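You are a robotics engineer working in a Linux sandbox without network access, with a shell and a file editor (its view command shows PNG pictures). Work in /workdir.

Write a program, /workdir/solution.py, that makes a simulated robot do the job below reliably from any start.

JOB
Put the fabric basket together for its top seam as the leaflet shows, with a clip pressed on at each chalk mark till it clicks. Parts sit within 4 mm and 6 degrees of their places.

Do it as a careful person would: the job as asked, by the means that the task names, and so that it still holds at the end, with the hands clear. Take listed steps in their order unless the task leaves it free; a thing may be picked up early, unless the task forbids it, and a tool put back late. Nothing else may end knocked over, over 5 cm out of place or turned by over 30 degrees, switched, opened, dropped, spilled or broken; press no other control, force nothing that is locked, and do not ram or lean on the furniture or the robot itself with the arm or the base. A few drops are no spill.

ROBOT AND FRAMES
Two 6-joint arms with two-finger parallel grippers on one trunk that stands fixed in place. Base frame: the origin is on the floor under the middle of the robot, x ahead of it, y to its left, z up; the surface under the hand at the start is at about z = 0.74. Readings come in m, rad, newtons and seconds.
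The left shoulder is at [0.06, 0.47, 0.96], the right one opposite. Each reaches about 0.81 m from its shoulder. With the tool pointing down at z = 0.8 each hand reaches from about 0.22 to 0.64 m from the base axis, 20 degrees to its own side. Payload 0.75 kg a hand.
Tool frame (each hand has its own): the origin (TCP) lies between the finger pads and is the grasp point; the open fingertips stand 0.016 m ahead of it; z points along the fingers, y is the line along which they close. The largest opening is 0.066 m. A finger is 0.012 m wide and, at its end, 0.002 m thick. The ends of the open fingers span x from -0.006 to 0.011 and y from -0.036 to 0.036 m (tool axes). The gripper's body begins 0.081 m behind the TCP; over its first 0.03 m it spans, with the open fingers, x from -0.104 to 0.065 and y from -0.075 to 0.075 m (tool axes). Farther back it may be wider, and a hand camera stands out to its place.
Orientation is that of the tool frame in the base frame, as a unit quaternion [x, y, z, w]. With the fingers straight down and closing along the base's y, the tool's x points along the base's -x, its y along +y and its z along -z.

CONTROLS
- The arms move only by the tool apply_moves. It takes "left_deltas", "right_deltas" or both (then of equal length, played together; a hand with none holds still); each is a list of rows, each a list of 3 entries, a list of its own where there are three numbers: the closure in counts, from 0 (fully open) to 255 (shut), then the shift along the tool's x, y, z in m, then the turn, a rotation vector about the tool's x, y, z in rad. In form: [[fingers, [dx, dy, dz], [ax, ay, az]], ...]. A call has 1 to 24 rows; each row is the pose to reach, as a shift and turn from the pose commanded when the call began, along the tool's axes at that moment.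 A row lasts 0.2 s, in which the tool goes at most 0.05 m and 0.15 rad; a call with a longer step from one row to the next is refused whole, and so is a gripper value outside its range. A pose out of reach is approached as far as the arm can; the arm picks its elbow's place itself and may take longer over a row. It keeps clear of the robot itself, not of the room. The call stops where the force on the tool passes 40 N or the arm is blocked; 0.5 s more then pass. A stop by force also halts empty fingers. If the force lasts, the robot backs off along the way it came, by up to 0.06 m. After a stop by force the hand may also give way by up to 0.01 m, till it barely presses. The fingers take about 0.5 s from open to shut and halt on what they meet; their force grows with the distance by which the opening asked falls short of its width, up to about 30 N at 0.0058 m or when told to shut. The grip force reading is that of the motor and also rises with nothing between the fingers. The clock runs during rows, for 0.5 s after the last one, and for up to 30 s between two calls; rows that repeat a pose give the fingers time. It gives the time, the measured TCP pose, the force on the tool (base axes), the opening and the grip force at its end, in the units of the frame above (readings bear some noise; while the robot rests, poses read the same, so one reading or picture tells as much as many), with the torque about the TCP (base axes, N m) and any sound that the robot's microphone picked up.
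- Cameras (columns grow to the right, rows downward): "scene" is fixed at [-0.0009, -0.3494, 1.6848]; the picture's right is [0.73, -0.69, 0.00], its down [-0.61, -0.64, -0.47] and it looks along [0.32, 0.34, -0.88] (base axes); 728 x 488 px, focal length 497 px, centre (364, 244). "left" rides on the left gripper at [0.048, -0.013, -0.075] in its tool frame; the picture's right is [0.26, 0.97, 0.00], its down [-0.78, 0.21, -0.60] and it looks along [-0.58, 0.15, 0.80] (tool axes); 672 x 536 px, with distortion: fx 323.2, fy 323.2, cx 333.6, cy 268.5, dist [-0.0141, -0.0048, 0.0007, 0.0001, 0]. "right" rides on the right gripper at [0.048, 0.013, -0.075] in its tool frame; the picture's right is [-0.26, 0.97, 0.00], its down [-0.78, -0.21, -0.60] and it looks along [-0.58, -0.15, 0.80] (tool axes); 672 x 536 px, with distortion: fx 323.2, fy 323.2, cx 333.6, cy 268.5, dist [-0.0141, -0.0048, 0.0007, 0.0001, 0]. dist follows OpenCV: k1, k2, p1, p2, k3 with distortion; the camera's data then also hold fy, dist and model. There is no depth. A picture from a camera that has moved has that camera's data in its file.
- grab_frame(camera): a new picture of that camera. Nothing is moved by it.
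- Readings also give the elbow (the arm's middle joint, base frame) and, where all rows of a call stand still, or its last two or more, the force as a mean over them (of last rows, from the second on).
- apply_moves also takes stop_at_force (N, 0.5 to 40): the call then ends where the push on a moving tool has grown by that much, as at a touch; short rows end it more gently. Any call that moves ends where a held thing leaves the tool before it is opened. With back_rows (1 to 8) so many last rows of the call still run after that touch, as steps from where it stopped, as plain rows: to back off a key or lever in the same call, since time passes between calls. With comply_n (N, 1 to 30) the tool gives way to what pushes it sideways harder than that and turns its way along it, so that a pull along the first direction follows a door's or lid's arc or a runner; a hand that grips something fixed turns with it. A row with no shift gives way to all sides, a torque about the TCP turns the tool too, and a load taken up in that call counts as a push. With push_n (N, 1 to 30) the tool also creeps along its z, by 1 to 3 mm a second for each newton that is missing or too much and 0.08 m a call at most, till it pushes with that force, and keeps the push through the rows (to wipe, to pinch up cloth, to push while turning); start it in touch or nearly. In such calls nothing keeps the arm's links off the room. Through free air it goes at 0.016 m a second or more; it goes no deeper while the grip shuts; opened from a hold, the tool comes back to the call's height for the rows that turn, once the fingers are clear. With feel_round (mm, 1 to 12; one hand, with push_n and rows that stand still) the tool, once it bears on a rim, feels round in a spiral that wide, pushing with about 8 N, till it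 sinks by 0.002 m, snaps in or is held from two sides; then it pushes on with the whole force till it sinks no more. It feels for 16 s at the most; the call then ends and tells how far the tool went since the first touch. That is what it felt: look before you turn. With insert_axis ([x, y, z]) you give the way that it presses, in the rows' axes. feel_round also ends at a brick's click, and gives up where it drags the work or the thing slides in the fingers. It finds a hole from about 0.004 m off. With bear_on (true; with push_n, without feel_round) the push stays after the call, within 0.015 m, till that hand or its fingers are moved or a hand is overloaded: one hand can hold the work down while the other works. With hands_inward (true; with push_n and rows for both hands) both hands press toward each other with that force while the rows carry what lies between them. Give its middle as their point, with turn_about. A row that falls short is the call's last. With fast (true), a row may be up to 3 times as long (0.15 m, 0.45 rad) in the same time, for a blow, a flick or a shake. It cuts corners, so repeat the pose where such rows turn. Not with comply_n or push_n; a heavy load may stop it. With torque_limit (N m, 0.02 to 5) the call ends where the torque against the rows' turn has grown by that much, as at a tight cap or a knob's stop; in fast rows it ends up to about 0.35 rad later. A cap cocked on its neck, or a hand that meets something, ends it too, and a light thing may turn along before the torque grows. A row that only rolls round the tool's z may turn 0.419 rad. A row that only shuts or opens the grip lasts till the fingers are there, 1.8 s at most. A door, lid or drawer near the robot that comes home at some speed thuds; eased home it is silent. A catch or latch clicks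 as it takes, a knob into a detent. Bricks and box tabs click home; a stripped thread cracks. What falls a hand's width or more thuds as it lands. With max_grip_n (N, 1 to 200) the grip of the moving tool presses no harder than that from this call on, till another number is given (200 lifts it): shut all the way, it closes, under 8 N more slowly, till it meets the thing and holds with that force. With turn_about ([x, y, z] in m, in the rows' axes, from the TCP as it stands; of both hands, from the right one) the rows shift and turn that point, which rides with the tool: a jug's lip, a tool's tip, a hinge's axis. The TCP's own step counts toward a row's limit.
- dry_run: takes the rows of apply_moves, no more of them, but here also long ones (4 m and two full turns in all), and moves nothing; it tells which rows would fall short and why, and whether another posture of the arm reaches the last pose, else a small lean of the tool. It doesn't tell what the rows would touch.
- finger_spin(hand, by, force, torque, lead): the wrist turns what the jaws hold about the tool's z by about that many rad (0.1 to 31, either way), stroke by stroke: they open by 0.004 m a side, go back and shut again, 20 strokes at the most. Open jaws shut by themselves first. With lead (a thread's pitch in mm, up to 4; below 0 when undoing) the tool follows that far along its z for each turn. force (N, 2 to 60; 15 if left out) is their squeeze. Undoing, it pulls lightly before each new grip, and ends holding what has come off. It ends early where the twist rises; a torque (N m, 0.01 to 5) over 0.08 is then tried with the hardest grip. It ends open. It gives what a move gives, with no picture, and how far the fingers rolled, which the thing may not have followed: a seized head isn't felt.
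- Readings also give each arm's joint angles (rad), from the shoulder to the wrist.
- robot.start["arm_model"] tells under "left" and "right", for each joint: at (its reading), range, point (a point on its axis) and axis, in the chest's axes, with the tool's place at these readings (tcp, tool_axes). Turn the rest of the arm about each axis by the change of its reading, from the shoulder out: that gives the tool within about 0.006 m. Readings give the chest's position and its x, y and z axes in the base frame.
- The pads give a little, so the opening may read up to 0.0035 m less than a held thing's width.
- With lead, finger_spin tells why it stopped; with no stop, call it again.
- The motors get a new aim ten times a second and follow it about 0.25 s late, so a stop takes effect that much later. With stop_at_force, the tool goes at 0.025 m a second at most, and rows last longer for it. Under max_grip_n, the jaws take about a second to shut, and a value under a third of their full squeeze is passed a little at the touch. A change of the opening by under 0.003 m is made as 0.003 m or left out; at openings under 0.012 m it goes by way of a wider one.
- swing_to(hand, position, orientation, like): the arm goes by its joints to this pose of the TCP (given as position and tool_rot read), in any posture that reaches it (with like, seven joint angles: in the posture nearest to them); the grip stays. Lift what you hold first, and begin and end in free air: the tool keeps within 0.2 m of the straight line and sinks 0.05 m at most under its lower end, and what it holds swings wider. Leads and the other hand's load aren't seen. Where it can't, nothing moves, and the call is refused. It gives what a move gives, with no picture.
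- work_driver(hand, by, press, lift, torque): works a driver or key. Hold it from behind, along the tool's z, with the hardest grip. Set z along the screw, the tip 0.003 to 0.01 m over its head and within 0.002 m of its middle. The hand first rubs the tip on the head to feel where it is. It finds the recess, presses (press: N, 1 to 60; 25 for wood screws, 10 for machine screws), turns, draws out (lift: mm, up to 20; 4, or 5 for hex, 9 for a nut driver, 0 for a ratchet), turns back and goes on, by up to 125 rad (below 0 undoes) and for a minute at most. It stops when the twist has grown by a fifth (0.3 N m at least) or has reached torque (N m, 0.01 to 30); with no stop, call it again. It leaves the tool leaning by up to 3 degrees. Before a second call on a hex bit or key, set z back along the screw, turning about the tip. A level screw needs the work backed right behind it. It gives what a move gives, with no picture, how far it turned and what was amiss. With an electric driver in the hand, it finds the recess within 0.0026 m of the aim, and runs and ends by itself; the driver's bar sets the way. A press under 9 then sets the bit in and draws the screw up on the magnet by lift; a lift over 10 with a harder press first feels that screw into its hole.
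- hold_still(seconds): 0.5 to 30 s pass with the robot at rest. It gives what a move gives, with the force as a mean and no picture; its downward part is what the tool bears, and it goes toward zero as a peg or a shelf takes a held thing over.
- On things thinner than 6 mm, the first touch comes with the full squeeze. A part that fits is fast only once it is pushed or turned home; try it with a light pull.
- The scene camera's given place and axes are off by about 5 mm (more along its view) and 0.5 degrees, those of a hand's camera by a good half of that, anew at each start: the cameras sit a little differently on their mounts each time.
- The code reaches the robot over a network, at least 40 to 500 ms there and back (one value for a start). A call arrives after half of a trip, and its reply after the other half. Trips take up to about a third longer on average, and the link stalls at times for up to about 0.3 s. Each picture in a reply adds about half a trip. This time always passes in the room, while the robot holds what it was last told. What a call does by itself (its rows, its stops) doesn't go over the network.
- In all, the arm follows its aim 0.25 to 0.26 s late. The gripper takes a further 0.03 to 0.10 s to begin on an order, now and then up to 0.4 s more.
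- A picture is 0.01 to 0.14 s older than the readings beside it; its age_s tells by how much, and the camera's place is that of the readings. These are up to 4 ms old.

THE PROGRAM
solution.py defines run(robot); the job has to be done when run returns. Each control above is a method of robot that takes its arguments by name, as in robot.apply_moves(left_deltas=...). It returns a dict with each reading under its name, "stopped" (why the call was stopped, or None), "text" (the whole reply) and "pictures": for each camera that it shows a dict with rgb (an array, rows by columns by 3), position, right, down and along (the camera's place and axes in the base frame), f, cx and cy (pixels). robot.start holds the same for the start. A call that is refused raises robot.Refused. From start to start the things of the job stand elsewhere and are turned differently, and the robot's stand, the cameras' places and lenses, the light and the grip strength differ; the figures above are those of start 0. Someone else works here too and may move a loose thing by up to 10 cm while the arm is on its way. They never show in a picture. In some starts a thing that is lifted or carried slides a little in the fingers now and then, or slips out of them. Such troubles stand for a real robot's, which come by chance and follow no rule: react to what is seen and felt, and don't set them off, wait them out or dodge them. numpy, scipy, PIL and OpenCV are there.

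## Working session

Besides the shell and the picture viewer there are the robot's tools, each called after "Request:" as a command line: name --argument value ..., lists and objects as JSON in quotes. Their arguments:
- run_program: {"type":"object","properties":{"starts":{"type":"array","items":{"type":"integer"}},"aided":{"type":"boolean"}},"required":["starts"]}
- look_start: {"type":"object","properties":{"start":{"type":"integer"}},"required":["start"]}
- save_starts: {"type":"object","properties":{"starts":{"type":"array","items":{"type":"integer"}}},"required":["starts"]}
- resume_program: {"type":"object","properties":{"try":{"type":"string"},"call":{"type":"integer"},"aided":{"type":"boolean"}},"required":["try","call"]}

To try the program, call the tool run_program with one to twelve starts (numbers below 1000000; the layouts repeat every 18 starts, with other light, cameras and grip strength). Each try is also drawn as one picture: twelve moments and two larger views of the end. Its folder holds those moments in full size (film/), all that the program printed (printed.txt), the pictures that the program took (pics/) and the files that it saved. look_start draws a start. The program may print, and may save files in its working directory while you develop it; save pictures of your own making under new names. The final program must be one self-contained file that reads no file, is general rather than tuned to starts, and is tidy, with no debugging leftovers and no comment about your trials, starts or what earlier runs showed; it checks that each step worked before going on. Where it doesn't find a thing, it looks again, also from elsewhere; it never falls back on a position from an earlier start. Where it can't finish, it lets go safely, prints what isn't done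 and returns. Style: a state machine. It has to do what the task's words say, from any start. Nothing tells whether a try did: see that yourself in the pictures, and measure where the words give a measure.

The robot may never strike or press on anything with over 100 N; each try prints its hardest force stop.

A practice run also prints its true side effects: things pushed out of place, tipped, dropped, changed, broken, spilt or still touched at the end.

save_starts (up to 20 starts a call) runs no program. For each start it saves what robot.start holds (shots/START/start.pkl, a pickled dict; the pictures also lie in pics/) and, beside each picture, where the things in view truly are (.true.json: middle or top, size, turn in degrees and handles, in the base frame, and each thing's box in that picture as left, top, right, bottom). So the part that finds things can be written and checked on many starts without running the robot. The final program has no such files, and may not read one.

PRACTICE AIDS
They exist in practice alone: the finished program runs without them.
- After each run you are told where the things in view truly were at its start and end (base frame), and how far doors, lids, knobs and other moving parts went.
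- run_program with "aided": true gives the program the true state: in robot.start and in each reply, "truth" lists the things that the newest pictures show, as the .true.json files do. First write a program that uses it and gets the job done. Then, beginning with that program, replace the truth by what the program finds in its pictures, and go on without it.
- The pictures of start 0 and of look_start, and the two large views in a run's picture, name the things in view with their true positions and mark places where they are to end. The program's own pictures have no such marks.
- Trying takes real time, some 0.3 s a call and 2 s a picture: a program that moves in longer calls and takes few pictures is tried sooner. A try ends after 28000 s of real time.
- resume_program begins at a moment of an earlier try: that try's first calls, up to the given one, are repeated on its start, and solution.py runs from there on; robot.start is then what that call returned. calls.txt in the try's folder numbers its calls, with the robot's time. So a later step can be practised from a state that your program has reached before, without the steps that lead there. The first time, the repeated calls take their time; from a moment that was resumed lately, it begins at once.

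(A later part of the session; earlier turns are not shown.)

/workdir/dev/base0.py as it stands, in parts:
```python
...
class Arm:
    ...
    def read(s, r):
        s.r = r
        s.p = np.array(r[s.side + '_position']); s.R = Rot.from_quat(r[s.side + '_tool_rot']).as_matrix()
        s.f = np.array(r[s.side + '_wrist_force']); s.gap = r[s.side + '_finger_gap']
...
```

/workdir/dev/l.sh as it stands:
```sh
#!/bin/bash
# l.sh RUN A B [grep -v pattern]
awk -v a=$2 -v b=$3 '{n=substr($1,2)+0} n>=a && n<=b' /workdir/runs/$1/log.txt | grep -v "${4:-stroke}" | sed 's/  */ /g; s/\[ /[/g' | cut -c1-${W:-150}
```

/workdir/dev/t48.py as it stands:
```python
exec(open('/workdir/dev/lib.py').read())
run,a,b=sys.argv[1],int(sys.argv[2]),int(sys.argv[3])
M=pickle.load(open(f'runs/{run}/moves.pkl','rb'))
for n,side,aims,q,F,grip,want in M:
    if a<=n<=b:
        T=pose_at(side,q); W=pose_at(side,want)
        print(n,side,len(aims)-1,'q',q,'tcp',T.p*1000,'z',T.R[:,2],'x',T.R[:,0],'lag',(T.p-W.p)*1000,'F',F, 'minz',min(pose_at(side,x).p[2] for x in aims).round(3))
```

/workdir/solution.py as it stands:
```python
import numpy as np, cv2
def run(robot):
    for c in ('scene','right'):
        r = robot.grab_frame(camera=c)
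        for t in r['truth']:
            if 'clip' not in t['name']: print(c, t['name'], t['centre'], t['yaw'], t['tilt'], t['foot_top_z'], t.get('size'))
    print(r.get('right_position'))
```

```bash
cd /workdir; cat > dev/t75.py <<'E'
import glob,re,sys,os
for run in sorted(glob.glob('/workdir/runs/'+sys.argv[1])):
    if not os.path.exists(run+'/log.txt'): continue
    L=open(run+'/log.txt').read().splitlines(); sway='sway=' in open(run+'/solution.py').read()
    k=0; out=[]; cur=None
    if not any('STATE survey' in l for l in L): continue
    for l in L:
        if 'STATE check_sheet' in l and cur is not None:
            if k>=int(sys.argv[2]): out.append(f'{k}:ok '+cur)
            k+=1; cur=None
        elif 'STATE lower_sheet' in l: cur=''
        elif cur is not None and ' sink ' in l:
            v=[x.split() for x in re.findall(r'\[(.*?)\]',l)]; cur+=f' F{float(v[3][2]):.0f}'
        elif cur is not None and 'in hand' in l:
            v=[x.split() for x in re.findall(r'\[(.*?)\]',l)]; cur+=f' sw{float(v[2][1]):.1f}({l.split()[3]})'
        elif 'SETBACK in lower_sheet' in l:
            if k>=int(sys.argv[2]): out.append(f'{k}:FAIL '+cur)
            cur=None
    if out: print(run[14:],'sway' if sway else '----',' | '.join(out))
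E
python3 dev/t75.py '0*' 4
```

```text
030_start13 ---- 4:FAIL  F2 F8 | 4:FAIL  F15 | 4:ok  F4 F4 sw0.7(0.85) F2 | 5:ok  F3 F4 sw0.1(0.90) F2
030_start17 ---- 4:ok  F3 F3 sw0.3(0.80) F3 | 5:FAIL  F14 | 5:FAIL  F3 F9 | 5:FAIL  F5 F9 sw0.3(0.64) | 5:FAIL  F3 F6 sw4.5(0.93) | 5:ok  F3 F4 sw-0.1(1.00) F8
030_start4 ---- 4:ok  F4 F4 sw-0.3(0.77) F3 | 5:ok  F3 F4 sw-0.1(0.77) F3
030_start6 ---- 4:FAIL  F3 F11 | 4:ok  F2 F7 sw-0.3(0.76) F10 | 5:ok  F4 F4 sw-0.1(0.88) F4
031_start36 sway 4:ok  F3 F3 sw0.2(0.84) F3 | 5:ok  F3 F3 sw0.1(0.84) F6
031_start37 sway 4:FAIL  F3 F2 sw0.3(0.78) | 4:ok  F2 F2 sw0.3(0.79) F3 | 5:FAIL  F2 F14 | 5:ok  F2 F2 sw0.2(0.75) F2
031_start38 sway 4:ok  F2 F3 sw1.0(0.73) F3 | 5:ok  F3 F4 sw0.0(0.87) F4
031_start39 sway 4:ok  F3 F3 sw-0.3(0.75) F4 | 5:FAIL  F13 | 5:FAIL  F3 F27 | 5:FAIL  F12 | 5:FAIL  F6 F28 | 5:FAIL  F12 | 5:FAIL  F10 | 5:FAIL  F12 | 5:FAIL  F9 F31 | 5:FAIL  F11
031_start41 sway 4:FAIL  F2 F4 sw11.9(0.91) | 4:FAIL  F3 F18 | 4:FAIL  F10 | 4:FAIL  F3 F19 | 4:FAIL  F3 F17 | 4:FAIL  F9 | 4:FAIL  F8 | 4:FAIL  F9 | 4:FAIL  F7
031_start42 sway 4:FAIL  F2 F8 | 4:ok  F2 F3 sw0.6(0.64) F4 | 5:FAIL  F3 F10 | 5:ok  F4 F4 sw0.1(0.74) F4
031_start45 sway 4:ok  F3 F3 sw-0.2(0.72) F3 | 5:ok  F3 F4 sw0.1(0.85) F3
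033_start37 sway 4:FAIL  F3 F1 sw0.3(0.70) | 4:ok  F3 F2 sw-0.3(0.78) F3 | 5:ok  F3 F3 sw0.1(0.85) F3
033_start39 sway 4:ok  F3 F3 sw0.1(0.91) F4 | 5:ok  F3 F4 sw0.8(0.55) F4
033_start40 sway 4:ok  F3 F2 sw0.1(0.73) F2 | 5:FAIL  F4 F12 | 5:ok  F3 F3 sw0.1(0.79) F3
033_start41 sway 4:ok  F3 F3 sw0.2(0.71) F2 | 5:FAIL  F3 F14 | 5:ok  F2 F4 sw0.5(0.95) F3
033_start43 sway 4:ok  F2 F3 sw0.5(0.75) F2 | 5:ok  F3 F2 sw0.4(0.92) F3
033_start47 sway 4:ok  F4 F2 sw-0.1(0.92) F2 | 5:ok  F4 F3 sw0.6(0.71) F2
033_start48 sway 4:ok  F2 F4 sw-0.0(0.74) F4 | 5:ok  F2 F4 sw0.1(0.84) F3
033_start49 sway 4:ok  F2 F3 sw0.1(0.93) F4 | 5:ok  F2 F4 sw0.0(0.79) F3
033_start51 sway 4:ok  F3 F4 sw0.3(0.91) F4 | 5:ok  F2 F5 sw1.2(0.88) F5
033_start52 sway 4:ok  F2 F3 sw-0.1(0.76) F2 | 5:ok  F2 F4 sw0.1(0.82) F3
033_start53 sway 4:ok  F3 F3 sw0.1(0.86) F3 | 5:ok  F2 F4 sw0.1(0.81) F3
038_start54 sway 4:ok  F3 F3 sw0.3(0.72) F3 | 5:ok  F4 F3 sw-0.1(0.86) F7
038_start55 sway 4:ok  F3 F2 sw-0.1(0.96) F4 | 5:FAIL  F2 F7 | 5:FAIL  F2 F6 sw1.1(0.62)
038_start56 sway 4:ok  F2 F2 sw0.6(0.65) F3 | 5:ok  F3 F3 sw0.2(0.82) F2
038_start58 sway 4:ok  F2 F2 sw0.1(0.75) F4 | 5:ok  F3 F2 sw1.1(0.87) F3
038_start59 sway 4:ok  F2 F3 sw0.0(0.62) F4 | 5:FAIL  F3 F15 | 5:FAIL  F3 F4 sw-5.0(0.81) | 5:ok  F3 F3 sw-0.1(0.79) F8
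038_start60 sway 4:ok  F3 F2 sw0.5(0.73) F4 | 5:FAIL  F11 | 5:ok  F3 F2 sw0.1(0.87) F3
038_start62 sway 4:ok  F3 F4 sw-0.3(0.73) F3 | 5:ok  F3 F4 sw0.1(0.81) F3
038_start64 sway 4:ok  F2 F4 sw0.3(0.91) F3 | 5:ok  F2 F4 sw0.2(0.82) F2
038_start66 sway 4:ok  F1 F3 sw0.1(0.77) F2 | 5:ok  F2 F3 sw0.2(0.74) F2
038_start70 sway 4:ok  F3 F5 sw0.2(0.94) F3 | 5:FAIL  F3 F12 | 5:ok  F3 F3 sw-0.1(0.64) F3
```

```bash
cd /workdir; for r in 033_start40 033_start41 038_start59 038_start60 038_start70; do n=$(grep "SETBACK in lower_sheet: it does" runs/$r/log.txt | tail -1 | sed 's/\[\([0-9]*\)\].*/\1/'); echo == $r; W=110 dev/l.sh $r $((n-14)) $((n+4)) "stroke\|TRUE\|STATE\|SETB"; python3 dev/t48.py $r $((n-3)) $n | cut -c1-175; done
```

```text
== 033_start40
[267] lifted [-0.82 -0.8 -6.36] [4.3 2.5 -3.8]
[270] basket 0.95 123 [1.33 0.01 0.32] rot [0.19 -0.07 0.2 ]
[270] in hand 0.98 54 [0.47 -0.44 0.4 ] rot [-0.33 -0.11 0.1 ]
[272] in hand 0.93 53 [-0.19 0.51 -0.45] rot [0.24 -0.13 0.06]
[272] gap 0.83 118 [0.5 -0.25 0. ]
[277] gap 0.80 33 [-0.25 0.25 0. ]
[277] miss [2.26 0.05 -3.17]
[278] sink [0.4 1.07 0.54] [1.37 4.86 -0.8 ] [0.2 -0.4 3.7]
[281] sink [1.84 4.83 4.73] [-2.52 -13.16 14.74] [-0.8 3.1 12.5]
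[284] basket 0.81 116 [0.38 -1.21 0.18] rot [0.04 0.06 -0.34]
[284] in hand 1.00 46 [-8.83 -0.69 3.74] rot [-0.34 6.15 0.06]
278 right 6 q [ 0.13 -0.1   2.11 -0.09  1.13  1.7 ] tcp [ 360.  -448.1  936.2] z [ 0.01 -0.08 -1.  ] x [-0.04  1.   -0.08] lag [0.4  1.08 0.54] F [ 0.2 -0.4  3.7] minz 0.932
279 right 3 q [ 0.14 -0.1   2.12 -0.1   1.12  1.72] tcp [ 359.4 -445.   934.1] z [ 0.01 -0.09 -1.  ] x [-0.03  1.   -0.09] lag [ 0.16 -0.12 -0.57] F [ 0.6 -1.   4.2] minz 0.93
280 right 24 q [ 0.16 -0.09  2.13 -0.11  1.09  1.73] tcp [ 361.1 -441.2  927.6] z [ 0.02 -0.09 -1.  ] x [-0.05  0.99 -0.09] lag [1.79 3.67 3.05] F [-1.5  2.1 10.6] minz 0.921
281 right 3 q [ 0.16 -0.08  2.14 -0.1   1.08  1.73] tcp [ 361.1 -440.   925.4] z [ 0.03 -0.09 -1.  ] x [-0.05  0.99 -0.09] lag [1.76 4.87 4.75] F [-0.8  3.1 12.5] minz 0.917
== 033_start41
[269] grasp [16. 0. 98.44] rot [180. -0. 0.] [-1.19 -0.83 -2.44] rot [-0.23 -0.27 -0.11] 0.0012
[270] lifted [0.81 0.84 -6.75] [2.2 1.8 -3.4]
[273] basket 0.95 200 [1.19 -1.57 0.74] rot [-0.13 -0.01 -0.06]
[273] in hand 1.00 64 [0.27 -0.51 0.32] rot [-0.32 -0.03 0.05]
[276] in hand 0.98 62 [-0.34 0.34 -0.7 ] rot [0.21 0.13 -0.03]
[276] gap 0.78 184 [0.5 -0.25 0. ]
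[278] gap 0.78 117 [0.25 -0.25 0. ]
[278] miss [2.79 -0.45 -3.8 ]
[279] sink [0.39 0.57 0.85] [-2.41 4.01 -2.3 ] [0.4 0.1 3.1]
[282] sink [1.82 4. 5.22] [-5.08 -8.56 16.57] [-1.1 3.8 13.9]
[286] basket 0.84 174 [0.61 -0.99 0.59] rot [-0.2 -0.01 -0.15]
[286] in hand 0.91 50 [-6.59 -0.55 2.55] rot [-0.45 3.02 0.15]
279 right 6 q [ 0.18 -0.14  2.15 -0.14  1.17  1.71] tcp [ 342.8 -446.2  938.8] z [-0.01 -0.13 -0.99] x [-0.1   0.99 -0.13] lag [0.41 0.54 0.88] F [0.4 0.1 3.1] minz 0.935
280 right 4 q [ 0.19 -0.13  2.15 -0.14  1.16  1.72] tcp [ 343.4 -442.6  937.4] z [-0.01 -0.13 -0.99] x [-0.1   0.99 -0.13] lag [ 0.64 -0.6   0.5 ] F [-4.8 -1.6 -1.7] minz 0.93
281 right 24 q [ 0.2  -0.12  2.17 -0.15  1.13  1.73] tcp [ 343.9 -439.4  930.6] z [ 0.   -0.14 -0.99] x [-0.11  0.98 -0.14] lag [1.06 2.5  3.85] F [-1.5  1.8 12.4] minz 0.924
282 right 3 q [ 0.21 -0.12  2.17 -0.15  1.12  1.73] tcp [ 344.8 -437.9  928.1] z [ 0.   -0.14 -0.99] x [-0.11  0.98 -0.14] lag [1.93 3.96 5.28] F [-1.1  3.8 13.9] minz 0.92
== 038_start59
[306] lifted [-0.71 -0.08 -5.62] [1.9 1.6 -4.7]
[309] basket 0.69 136 [0.87 -1.34 0.3 ] rot [0.04 -0.16 0.15]
[309] in hand 1.00 60 [0.79 -0.5 0.46] rot [-0.35 0.05 0.12]
[312] in hand 0.77 40 [-0.3 0.34 -2.86] rot [0.24 1.44 0.02]
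[312] gap 0.81 130 [0.75 -0.75 -0. ]
[316] gap 0.72 54 [0.25 0. 0. ]
[316] miss [2.86 0.15 -2.34]
[317] sink [0.72 0.5 -0.74] [-1.96 0.77 0.88] [0.1 0.4 2.8]
[320] sink [1.64 4.76 4.3 ] [-4.63 -14.64 19.68] [-1.3 3.9 15.2]
[323] basket 0.86 142 [-0.47 -1.78 0.38] rot [0.24 -0.09 -0.21]
[323] in hand 0.98 45 [-9.04 -0.46 5.8 ] rot [-0.26 4.93 0.1 ]
317 right 6 q [ 0.15 -0.13  2.15 -0.12  1.15  1.67] tcp [ 347.  -450.8  937.1] z [-0.   -0.11 -0.99] x [-0.09  0.99 -0.11] lag [ 0.75  0.5  -0.73] F [0.1 0.4 2.8] minz 0.936
318 right 4 q [ 0.16 -0.13  2.15 -0.12  1.15  1.69] tcp [ 346.6 -447.7  936.2] z [-0.   -0.11 -0.99] x [-0.09  0.99 -0.11] lag [ 0.23 -1.16 -0.63] F [0.4 0.3 2.9] minz 0.936
319 right 24 q [ 0.17 -0.12  2.17 -0.13  1.11  1.7 ] tcp [ 348.  -443.   929.3] z [ 0.01 -0.12 -0.99] x [-0.11  0.99 -0.12] lag [1.53 3.4  2.62] F [-0.3  2.3 11.3] minz 0.925
320 right 3 q [ 0.18 -0.12  2.17 -0.13  1.1   1.7 ] tcp [ 348.3 -441.6  927.1] z [ 0.01 -0.12 -0.99] x [-0.11  0.99 -0.12] lag [1.79 4.75 4.34] F [-1.3  3.9 15.2] minz 0.921
== 038_start60
[307] grasp [16. 0. 98.44] rot [180. -0. 0.] [-1.14 -1.04 -4.12] rot [0.28 -0.03 -0.21] 0.0014
[308] lifted [-1.55 -0.73 -7.41] [1.7 -1. -4.1]
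[311] basket 0.79 156 [0.23 -0.39 1.38] rot [-0. -0.02 0.05]
[311] in hand 1.00 65 [0.71 -0.55 0.62] rot [-0.38 -0.15 0.06]
[315] in hand 0.86 56 [0.13 0.49 -2.45] rot [0.16 -0.7 -0.11]
[315] gap 0.79 157 [-0.25 -1.5 0. ]
[320] gap 0.76 99 [-0. 1. 0.]
[320] miss [2.91 0.39 -3.55]
[321] sink [1.41 0.88 3.21] [-0.8 -5.55 3.03] [-1.4 0.4 10.7]
[324] basket 0.67 135 [0.45 -0.06 1.21] rot [0.17 -0.11 0.09]
[324] in hand 0.98 64 [0.01 -0.51 1.06] rot [-0.29 0.43 0.16]
318 right 7 q [ 0.18 -0.14  2.14 -0.18  1.18  1.76] tcp [ 347.2 -449.6  945.4] z [ 0.01 -0.16 -0.99] x [-0.06  0.98 -0.17] lag [-0.73 -0.21 -0.08] F [0.5 0.1 2.9] minz 0.943
319 right 7 q [ 0.18 -0.14  2.13 -0.17  1.18  1.76] tcp [ 347.4 -449.7  945.9] z [ 0.   -0.16 -0.99] x [-0.06  0.99 -0.16] lag [-0.53 -0.31  0.42] F [ 0.4 -0.6  3.1] minz 0.94
321 right 6 q [ 0.19 -0.13  2.14 -0.18  1.16  1.77] tcp [ 349.4 -448.4  940.7] z [ 0.01 -0.16 -0.99] x [-0.06  0.98 -0.16] lag [1.43 0.86 3.24] F [-1.4  0.4 10.7] minz 0.935
== 038_start70
[305] in hand 0.48 29 [-0.47 0.36 0.53] rot [0.11 0.06 0.07]
[305] gap 0.78 148 [0.75 0. 0. ]
[307] gap 0.75 77 [0.25 -0.75 -0. ]
[307] miss [2.64 -0.95 -3.1 ]
[312] gap 0.76 86 [-0. 0.25 0. ]
[312] miss [1.76 0.77 -3.13]
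[315] gap 0.75 76 [0.25 0.25 0. ]
[315] miss [2.75 0.1 -3.34]
[316] sink [0.98 0.14 -0.45] [1.06 4.2 0.26] [0.6 -0.3 2.9]
[319] sink [2.07 4.55 3.93] [-1.96 -4.95 17.19] [-1.3 2.1 11.7]
[323] basket 0.86 176 [-0.39 -1.74 0.52] rot [-0.08 0.12 0.09]
[323] in hand 1.00 46 [-10.41 -0.17 4.94] rot [-0.07 6.9 0.14]
316 right 6 q [ 0.03 -0.09  2.1  -0.17  1.16  1.6 ] tcp [ 359.7 -491.9  937.5] z [-0.02 -0.15 -0.99] x [-0.08  0.99 -0.15] lag [ 0.98  0.13 -0.45] F [ 0.6 -0.3  2.9] minz 0.93
317 right 4 q [ 0.04 -0.09  2.11 -0.17  1.16  1.61] tcp [ 358.8 -488.5  936. ] z [-0.02 -0.16 -0.99] x [-0.07  0.99 -0.16] lag [ 0.13 -1.21 -0.94] F [ 0.3 -0.7  2.3] minz 0.93
318 right 24 q [ 0.06 -0.08  2.12 -0.17  1.12  1.61] tcp [ 360.2 -483.2  928.7] z [-0.01 -0.15 -0.99] x [-0.09  0.98 -0.15] lag [1.44 3.96 1.94] F [-1.7  3.1  9.3] minz 0.923
319 right 3 q [ 0.06 -0.07  2.13 -0.17  1.11  1.62] tcp [ 361.  -482.6  926.8] z [-0.01 -0.16 -0.99] x [-0.09  0.98 -0.16] lag [2.2  4.5  3.97] F [-1.3  2.1 11.7] minz 0.919
```

```bash
cd /workdir; wc -l src/*.py; cat src/e_arm.py
```

```text
    85 src/a_geom.py
   404 src/b_vision.py
   150 src/c_models.py
   102 src/d_hand.py
   300 src/e_arm.py
   115 src/f_clips.py
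   878 src/g_job.py
  2034 total


# ---------------------------------------------------------------- the arms

SHOULDER = {'left': np.array([0.06, 0.47, 0.96]), 'right': np.array([0.06, -0.47, 0.96])}
FLANGE = np.array([[0, 0, 1], [0, 1, 0], [-1, 0, 0.0]])
UPPER, ELBOW_OFFSET, FOREARM, HAND = 0.3, 0.0596, 0.3, 0.1997
LIMITS = np.array([[-2.9, 2.9], [-1.7, 1.15], [0.55, 3.0], [-2.0, 2.0], [0.3, 2.12], [-2.96, 2.96]])
STICKING = np.array([0.0026, 0.0102, 0.0078, 0.004, 0.0037, 0.003])  # rad that an aim must lead a joint to move it
STIFFNESS = np.array([300, 300, 300, 100, 100, 100])  # N m / rad
OPEN = 0.066


def joints_for(side, pose):
    """The six joint angles for a tool pose; a pose too far away gives a stretched elbow."""
    w = pose.p - HAND * pose.R[:, 2] - SHOULDER[side]
    swing, r = np.arctan2(w[1], w[0]), np.hypot(w[0], w[1])
    link, kink = np.hypot(ELBOW_OFFSET, UPPER), np.arctan2(ELBOW_OFFSET, UPPER)
    bend = np.arccos(np.clip((w @ w - link ** 2 - FOREARM ** 2) / (2 * link * FOREARM), -1, 1))
    lift = np.arctan2(r, w[2]) - np.arctan2(FOREARM * np.sin(bend), link + FOREARM * np.cos(bend)) - kink
    M = (rz(swing) @ ry(lift + bend + kink - np.pi / 2)).T @ pose.R @ FLANGE.T
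    return np.array([swing, lift, bend + kink, np.arctan2(M[1, 0], -M[2, 0]),
                     np.arccos(np.clip(M[0, 0], -1, 1)), np.arctan2(M[0, 1], M[0, 2])])


def pose_at(side, q):
    upper, fore = rz(q[0]) @ ry(q[1]), rz(q[0]) @ ry(q[1] + q[2] - np.pi / 2)
    R = fore @ rx(q[3]) @ ry(q[4]) @ rx(q[5]) @ FLANGE
    return Pose(SHOULDER[side] + upper @ [ELBOW_OFFSET, 0, UPPER] + FOREARM * fore[:, 0] + HAND * R[:, 2], R)


class Setback(Exception):
    """A step didn't work out."""


class Blocked(Setback):
    """A move was out of reach or was stopped on its way."""


class Astray(Setback):
    """The basket isn't seen where it stood."""


class Arm:
    """One arm. Poses are true ones: the joints' offsets are learned from what its camera sees."""

    def __init__(self, robot, side, scene):
        self.robot, self.side, self.scene = robot, side, scene
        self.offset = np.zeros(6)
        self.mount = camera_mount(side)
        self.mounts, self.sightings = [], []
        self.grip, self.gentle, self.load, self.held, self.heard = 0, False, None, None, ''
        self.take(robot.start)
        self.restart()
        self.balance = white_balance(robot.start['pictures'][side], side)
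        self.learn_mount(robot.start['pictures'][side])

    def call(self, control, **arguments):
        try:
            return getattr(self.robot, control)(**arguments)
        except self.robot.Refused as refusal:
            self.want = self.aim - self.bias
            raise Blocked(str(refusal)) from refusal

    def take(self, reply):
        read = Pose(reply[self.side + '_position'], Rotation.from_quat(reply[self.side + '_tool_rot']).as_matrix())
        self.q = joints_for(self.side, read)
        self.gap = reply[self.side + '_finger_gap']
        self.force = np.array(reply[self.side + '_wrist_force'])
        self.heard += str(reply.get('heard') or '')

    def restart(self):
        """Takes the measured joints as the commanded ones."""
        self.want, self.aim = self.q.copy(), self.q.copy()
        self.way, self.bias, self.biases = np.zeros(6), np.zeros(6), []

    @property
    def now(self):
        return pose_at(self.side, self.q + self.offset)

    @property
    def goal(self):
        return pose_at(self.side, self.want + self.offset)

    def joints(self, pose):
        return joints_for(self.side, pose) - self.offset

    def leeway(self, *poses):
        """How far (rad) the joints stay inside their working range at the poses; negative out of reach."""
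        q = np.array([self.joints(pose) for pose in poses])
        return min((q - LIMITS[:, 0]).min(), (LIMITS[:, 1] - q).min())

    def room(self, pose, obstacles):
        """The room to spare around the hand, the elbow and the load, which may droop."""
        q = self.joints(pose)
        carried = pose.inv()(SHOULDER[self.side] + rz(q[0]) @ ry(q[1]) @ [0, 0, UPPER] + 0.035 * np.vstack([np.eye(3), -np.eye(3)]))
        if self.load:
            load = self.held(self.load.P[::len(self.load.P) // 150 + 1])
            carried = np.vstack([carried, load - 0.2 * np.outer(np.linalg.norm(load, axis=1), pose.R[2])])
        return clearance(pose, round(self.gap, 3), obstacles, carried)

    # ------------------------------------------------------------ moving

    def aims_for(self, path):
        """The aims that make the joints follow a path: each leads its joint by the friction's share."""
        aims = []
        for q in path:
            self.way = np.clip(self.way + (q - self.want) / 0.001, -1, 1)
            self.want = q
            aims.append(q + self.bias + STICKING * self.way)
        return aims

    def send(self, aims, **options):
        """Plays joint aims, one a row; steps that are too long for a row are split."""
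        path, last = [], self.aim
        for q in aims:
            far, angle = pose_at(self.side, last).apart(pose_at(self.side, q))
            n = int(max(far / 0.045, angle / 0.135, np.abs(q - last).max() / 0.2)) + 1
            path += [last + (q - last) * (i + 1) / n for i in range(n)]
            last = q
        for first in range(0, len(path), 24):
            part = path[first:first + 24]
            back = pose_at(self.side, self.aim).inv()
            steps = [back * pose_at(self.side, q) for q in part]
            rows = [[self.grip, s.p.tolist(), turn_of(s.R).tolist()] for s in steps]
            reply = self.call('apply_moves', **{self.side + '_deltas': rows}, **options)
            self.take(reply)
            DEV.setdefault('moves', []).append((DEV['robot'].n, self.side, np.array([self.aim] + part), self.q, self.force, self.grip, self.want))  #D
            self.aim = part[-1]
            if reply['stopped']:
                self.restart()
                raise Blocked(reply['stopped'])
            if 'out of reach' in reply['text'] or np.abs(self.q - self.aim).max() > 0.1:
                self.reset_aim()
                raise Blocked('the arm has fallen short')

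    def reset_aim(self):
        """After a row that fell short, the commanded pose is unknown: a short swing upward sets it anew."""
        self.restart()
        q = self.joints(self.raised(self.goal, self.goal.p[2] + 0.02))
        pose = pose_at(self.side, q)
        self.take(self.call('swing_to', hand=self.side, position=pose.p.tolist(), like=np.insert(q, 2, 0).tolist(),
                            orientation=Rotation.from_matrix(pose.R).as_quat().tolist()))
        self.want = self.aim = q

    def straight(self, start, pose, step):
        if self.leeway(pose) < min(-0.05, self.leeway(start)):
            raise Blocked('out of reach')
        far, angle = start.apart(pose)
        n = int(max(far, 0.25 * angle) / step) + 1
        return [self.joints(start.toward(pose, (i + 1) / n)) for i in range(n)]

    def line(self, *poses, step=0.02, **options):
        """Straight moves through the poses, with at most `step` metres a row."""
        path = sum((self.straight(a, b, step) for a, b in zip((self.goal,) + poses, poses)), [])
        self.send(self.aims_for(path), **options)

    def raised(self, pose, height):
        """The pose at a height or above it, drawn toward the shoulder where reach demands it."""
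        high = pose.shifted(0, 0, max(0, height - pose.p[2]))
        inward = unit((SHOULDER[self.side] - pose.p) * [1, 1, 0])
        need = min(0, self.leeway(pose))
        return max((high.shifted(inward * d) for d in np.arange(0, 0.2, 0.005)), key=lambda p: min(need, self.leeway(p)))

    def rise(self, by, step=0.008):
        self.line(self.raised(self.goal, self.goal.p[2] + by), step=step)

    def travel(self, pose, step=0.035):
        """Up to the lowest height that is free, across by the joints and down again."""
        start, obstacles = self.goal, self.scene.obstacles(self)
        for height in np.arange(min(start.p[2], pose.p[2]), 1.07, 0.015):
            ends = self.raised(start, height), self.raised(pose, height)
            a, b = self.joints(ends[0]), self.joints(ends[1])
            n = int(max(ends[0].apart(ends[1])[0], 0.27 * np.abs(a - b).max()) / step) + 1
            across = [a + (b - a) * i / n for i in range(n + 1)]
            if all(self.room(pose_at(self.side, q + self.offset), obstacles) > 0.015 for q in across):
                break
        up, down = self.straight(start, ends[0], step), self.straight(ends[1], pose, step)
        aims = self.aims_for(up)
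        if self.biases:
            self.bias = min(self.biases, key=lambda known: np.abs(known[0] - down[-1]) @ [2, 2, 2, 1, 1, 0.3])[1]
        self.send(aims + self.aims_for(across[1:] + down))

    def arrive(self, pose, point=(0, 0, 0), within=0.001, weights=np.diag([1, 1, 0.6]), rise=0.02, tries=3):
        """Comes down onto a pose by a short stroke, which friction lets repeat well, till `point` is on its place."""
        q, top = self.joints(pose), self.raised(pose, pose.p[2] + rise)
        onward = np.where(self.joints(pose.shifted(0, 0, -0.01)) - q > -0.0005, 1, -1)
        run_up = onward * np.array([0.005, 0.003, 0.005, 0.008, 0.006, 0.012])
        shoulder = np.eye(6)[1] * (onward[1] > 0) * np.clip(0.024 - (q - self.joints(top))[1], 0, 0.024)
        stroke = [self.joints(top.toward(pose, s)) - (1 - s) * run_up - (1 - s) ** 2 * shoulder
                  for s in (0, 0.22, 0.45, 0.67, 0.86, 1)]
        for gain in [0.85] + [0.55] * (tries - 1):
            self.send(self.aims_for(self.straight(self.goal, top, 0.02)[:-1] + stroke[:1] + stroke))
            now = self.now
            miss, twist = pose(point) - now(point), turn_of(pose.R @ now.R.T)
            log('      stroke', (weights @ miss) * 1000, twist * 1000)  #D
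            if np.linalg.norm(weights @ miss) < within and np.linalg.norm(twist) < 0.009:
                break
            twist *= ramp(np.linalg.norm(twist), 0.002, 0.008)
            self.bias = self.bias + gain * (self.joints(pose.turned(turn(twist), pose(point)).shifted(miss)) - q)
        self.biases = [(q, self.bias)] + self.biases[:40]
        if np.linalg.norm(miss) > 0.006:
            self.bias, self.biases = np.zeros(6), []
            raise Blocked('something is in the way')

    def sink(self, *poses, step=0.002, **options):
        """Goes down through the poses; a setback if the load stays behind."""
        self.line(*poses, step=step, **options)
        log('      sink', (self.now.p - self.goal.p) * 1000, turn_of(self.now.R @ self.goal.R.T) * 1000, self.force)  #D
        if self.now.apart(self.goal)[0] > 0.003 and self.force[2] > 5.5:
            raise Blocked('it does not go in')

    def press(self, *newtons):
        """Pushes straight down with one force after the other, a row each."""
        drop = np.array([self.goal.p[2] - pose_at(self.side, self.want + self.offset + 1e-4 * e).p[2] for e in np.eye(6)])
        rest, = self.aims_for([self.want])
        self.send([rest + force * drop / 1e-4 / STIFFNESS for force in newtons])

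    def fingers(self, gap):
        grip = int(round(255 * (1 - gap / OPEN)))
        if gap > 0:
            self.load = self.held = None
        if grip != self.grip:
            self.grip = grip
            self.send([self.aim] * 2, **({'max_grip_n': 200} if self.gentle else {}))
            self.gentle = False

    def close_on(self, thickness):
        """Shuts the fingers in small steps, so that they don't knock what they meet."""
        gaps = np.r_[thickness + np.array([0.0101, 0.0067, 0.0033, 0]), 0, 0]
        rows = [[int(round(255 * (1 - gap / OPEN))), [0, 0, 0], [0, 0, 0]] for gap in gaps]
        self.grip = 255
        self.take(self.call('apply_moves', **{self.side + '_deltas': rows}))

    def squeeze(self, newtons):
        """Limits the grip's force till the fingers move next."""
        self.gentle = True
        self.send([self.aim] * 2, max_grip_n=newtons)

    @property
    def holding(self):
        return self.load is not None and self.gap > 0.0006

    # ------------------------------------------------------------ looking

    def look(self):
        picture = self.call('grab_frame', camera=self.side)['pictures'][self.side]
        if self.gap > 0.064 and len(self.mounts) < 7:
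            self.learn_mount(picture)
        shot = Shot(picture, self.now * self.mount, self.balance)
        shot.q = self.q
        hide_fingers(shot, self.now, self.gap)
        return shot

    def learn_mount(self, picture):
        mount, share = find_mount(picture, self.side, self.gap)
        if share > 0.5:
            nominal = camera_mount(self.side).R
            self.mounts.append(np.r_[mount.p, turn_of(mount.R @ nominal.T)])
            x = np.median(self.mounts, 0)
            self.mount = Pose(x[:3], turn(x[3:]) @ nominal)

    def learn(self, shot, pose, level, height, name):
        """Refits the joints' offsets to all sightings of upright things, which stood still under one name."""
        seen = shot.camera.inv() * pose * Pose([0, 0, height])
        self.sightings.append((name, level + height, shot.q, seen))

        def misses(offset):
            groups = {}
            for key, z, q, seen in self.sightings:
                groups.setdefault(key, []).append((pose_at(self.side, q + offset) * self.mount * seen, z))
            out = [offset / 0.025]
            for group in groups.values():
                v = np.array([np.r_[T.p - [0, 0, z], T.R[:2, 2], wrap(T.yaw - group[0][0].yaw, np.pi)] for T, z in group])
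                out.append(((v - np.median(v, 0) * [1, 1, 0, 0, 0, 1]) / [0.001, 0.001, 0.001, 0.007, 0.007, 0.004]).ravel())
            return np.concatenate(out)

        self.offset = least_squares(misses, self.offset, loss='soft_l1', x_scale=0.01, max_nfev=15).x
        shot.camera = pose_at(self.side, shot.q + self.offset) * self.mount
        return shot.camera * seen * Pose([0, 0, -height])

    def view(self, point, distance, yaw, slant):
        """The tool pose that shows a point in the free part of the picture, looking along yaw, slant from upright."""
        R = rz(yaw) @ ry(rad(25) - slant) @ DOWN
        sight = unit(self.mount.R @ [0, -0.2, 1])
        return Pose(point - R @ (self.mount.p + distance * sight), R)

    def look_at(self, point, distance, swing=0.0, slant=25, screens=()):
        """Looks at a point past some screens, swung (degrees) from the shoulder's line of sight, as far as there is room."""
        outward, obstacles = np.arctan2(*(point - SHOULDER[self.side])[1::-1]), self.scene.obstacles(self)
        changes = [(a, b, c) for a in range(-180, 180, 20) for b in range(-25, 40, 5) for c in (1, 1.25, 1.6)]
        for a, b, c in sorted(changes, key=lambda x: np.hypot(x[0] / 2, x[1]) + 45 * (x[2] - 1)):
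            pose = self.view(point, distance * c, outward + rad(swing + a), rad(slant + b))
            sight = np.linspace(point, pose(self.mount.p), 20)[2:]
            if any(model.depth_in(place.inv()(sight)).max() > -0.004 for model, place in screens):
                continue
            if self.leeway(pose, pose.shifted(0, 0, 0.02)) > 0.08 and self.room(pose, obstacles) > 0.018:
                self.travel(pose)
                return self.look()
        raise Blocked('there is no place to look from')
```

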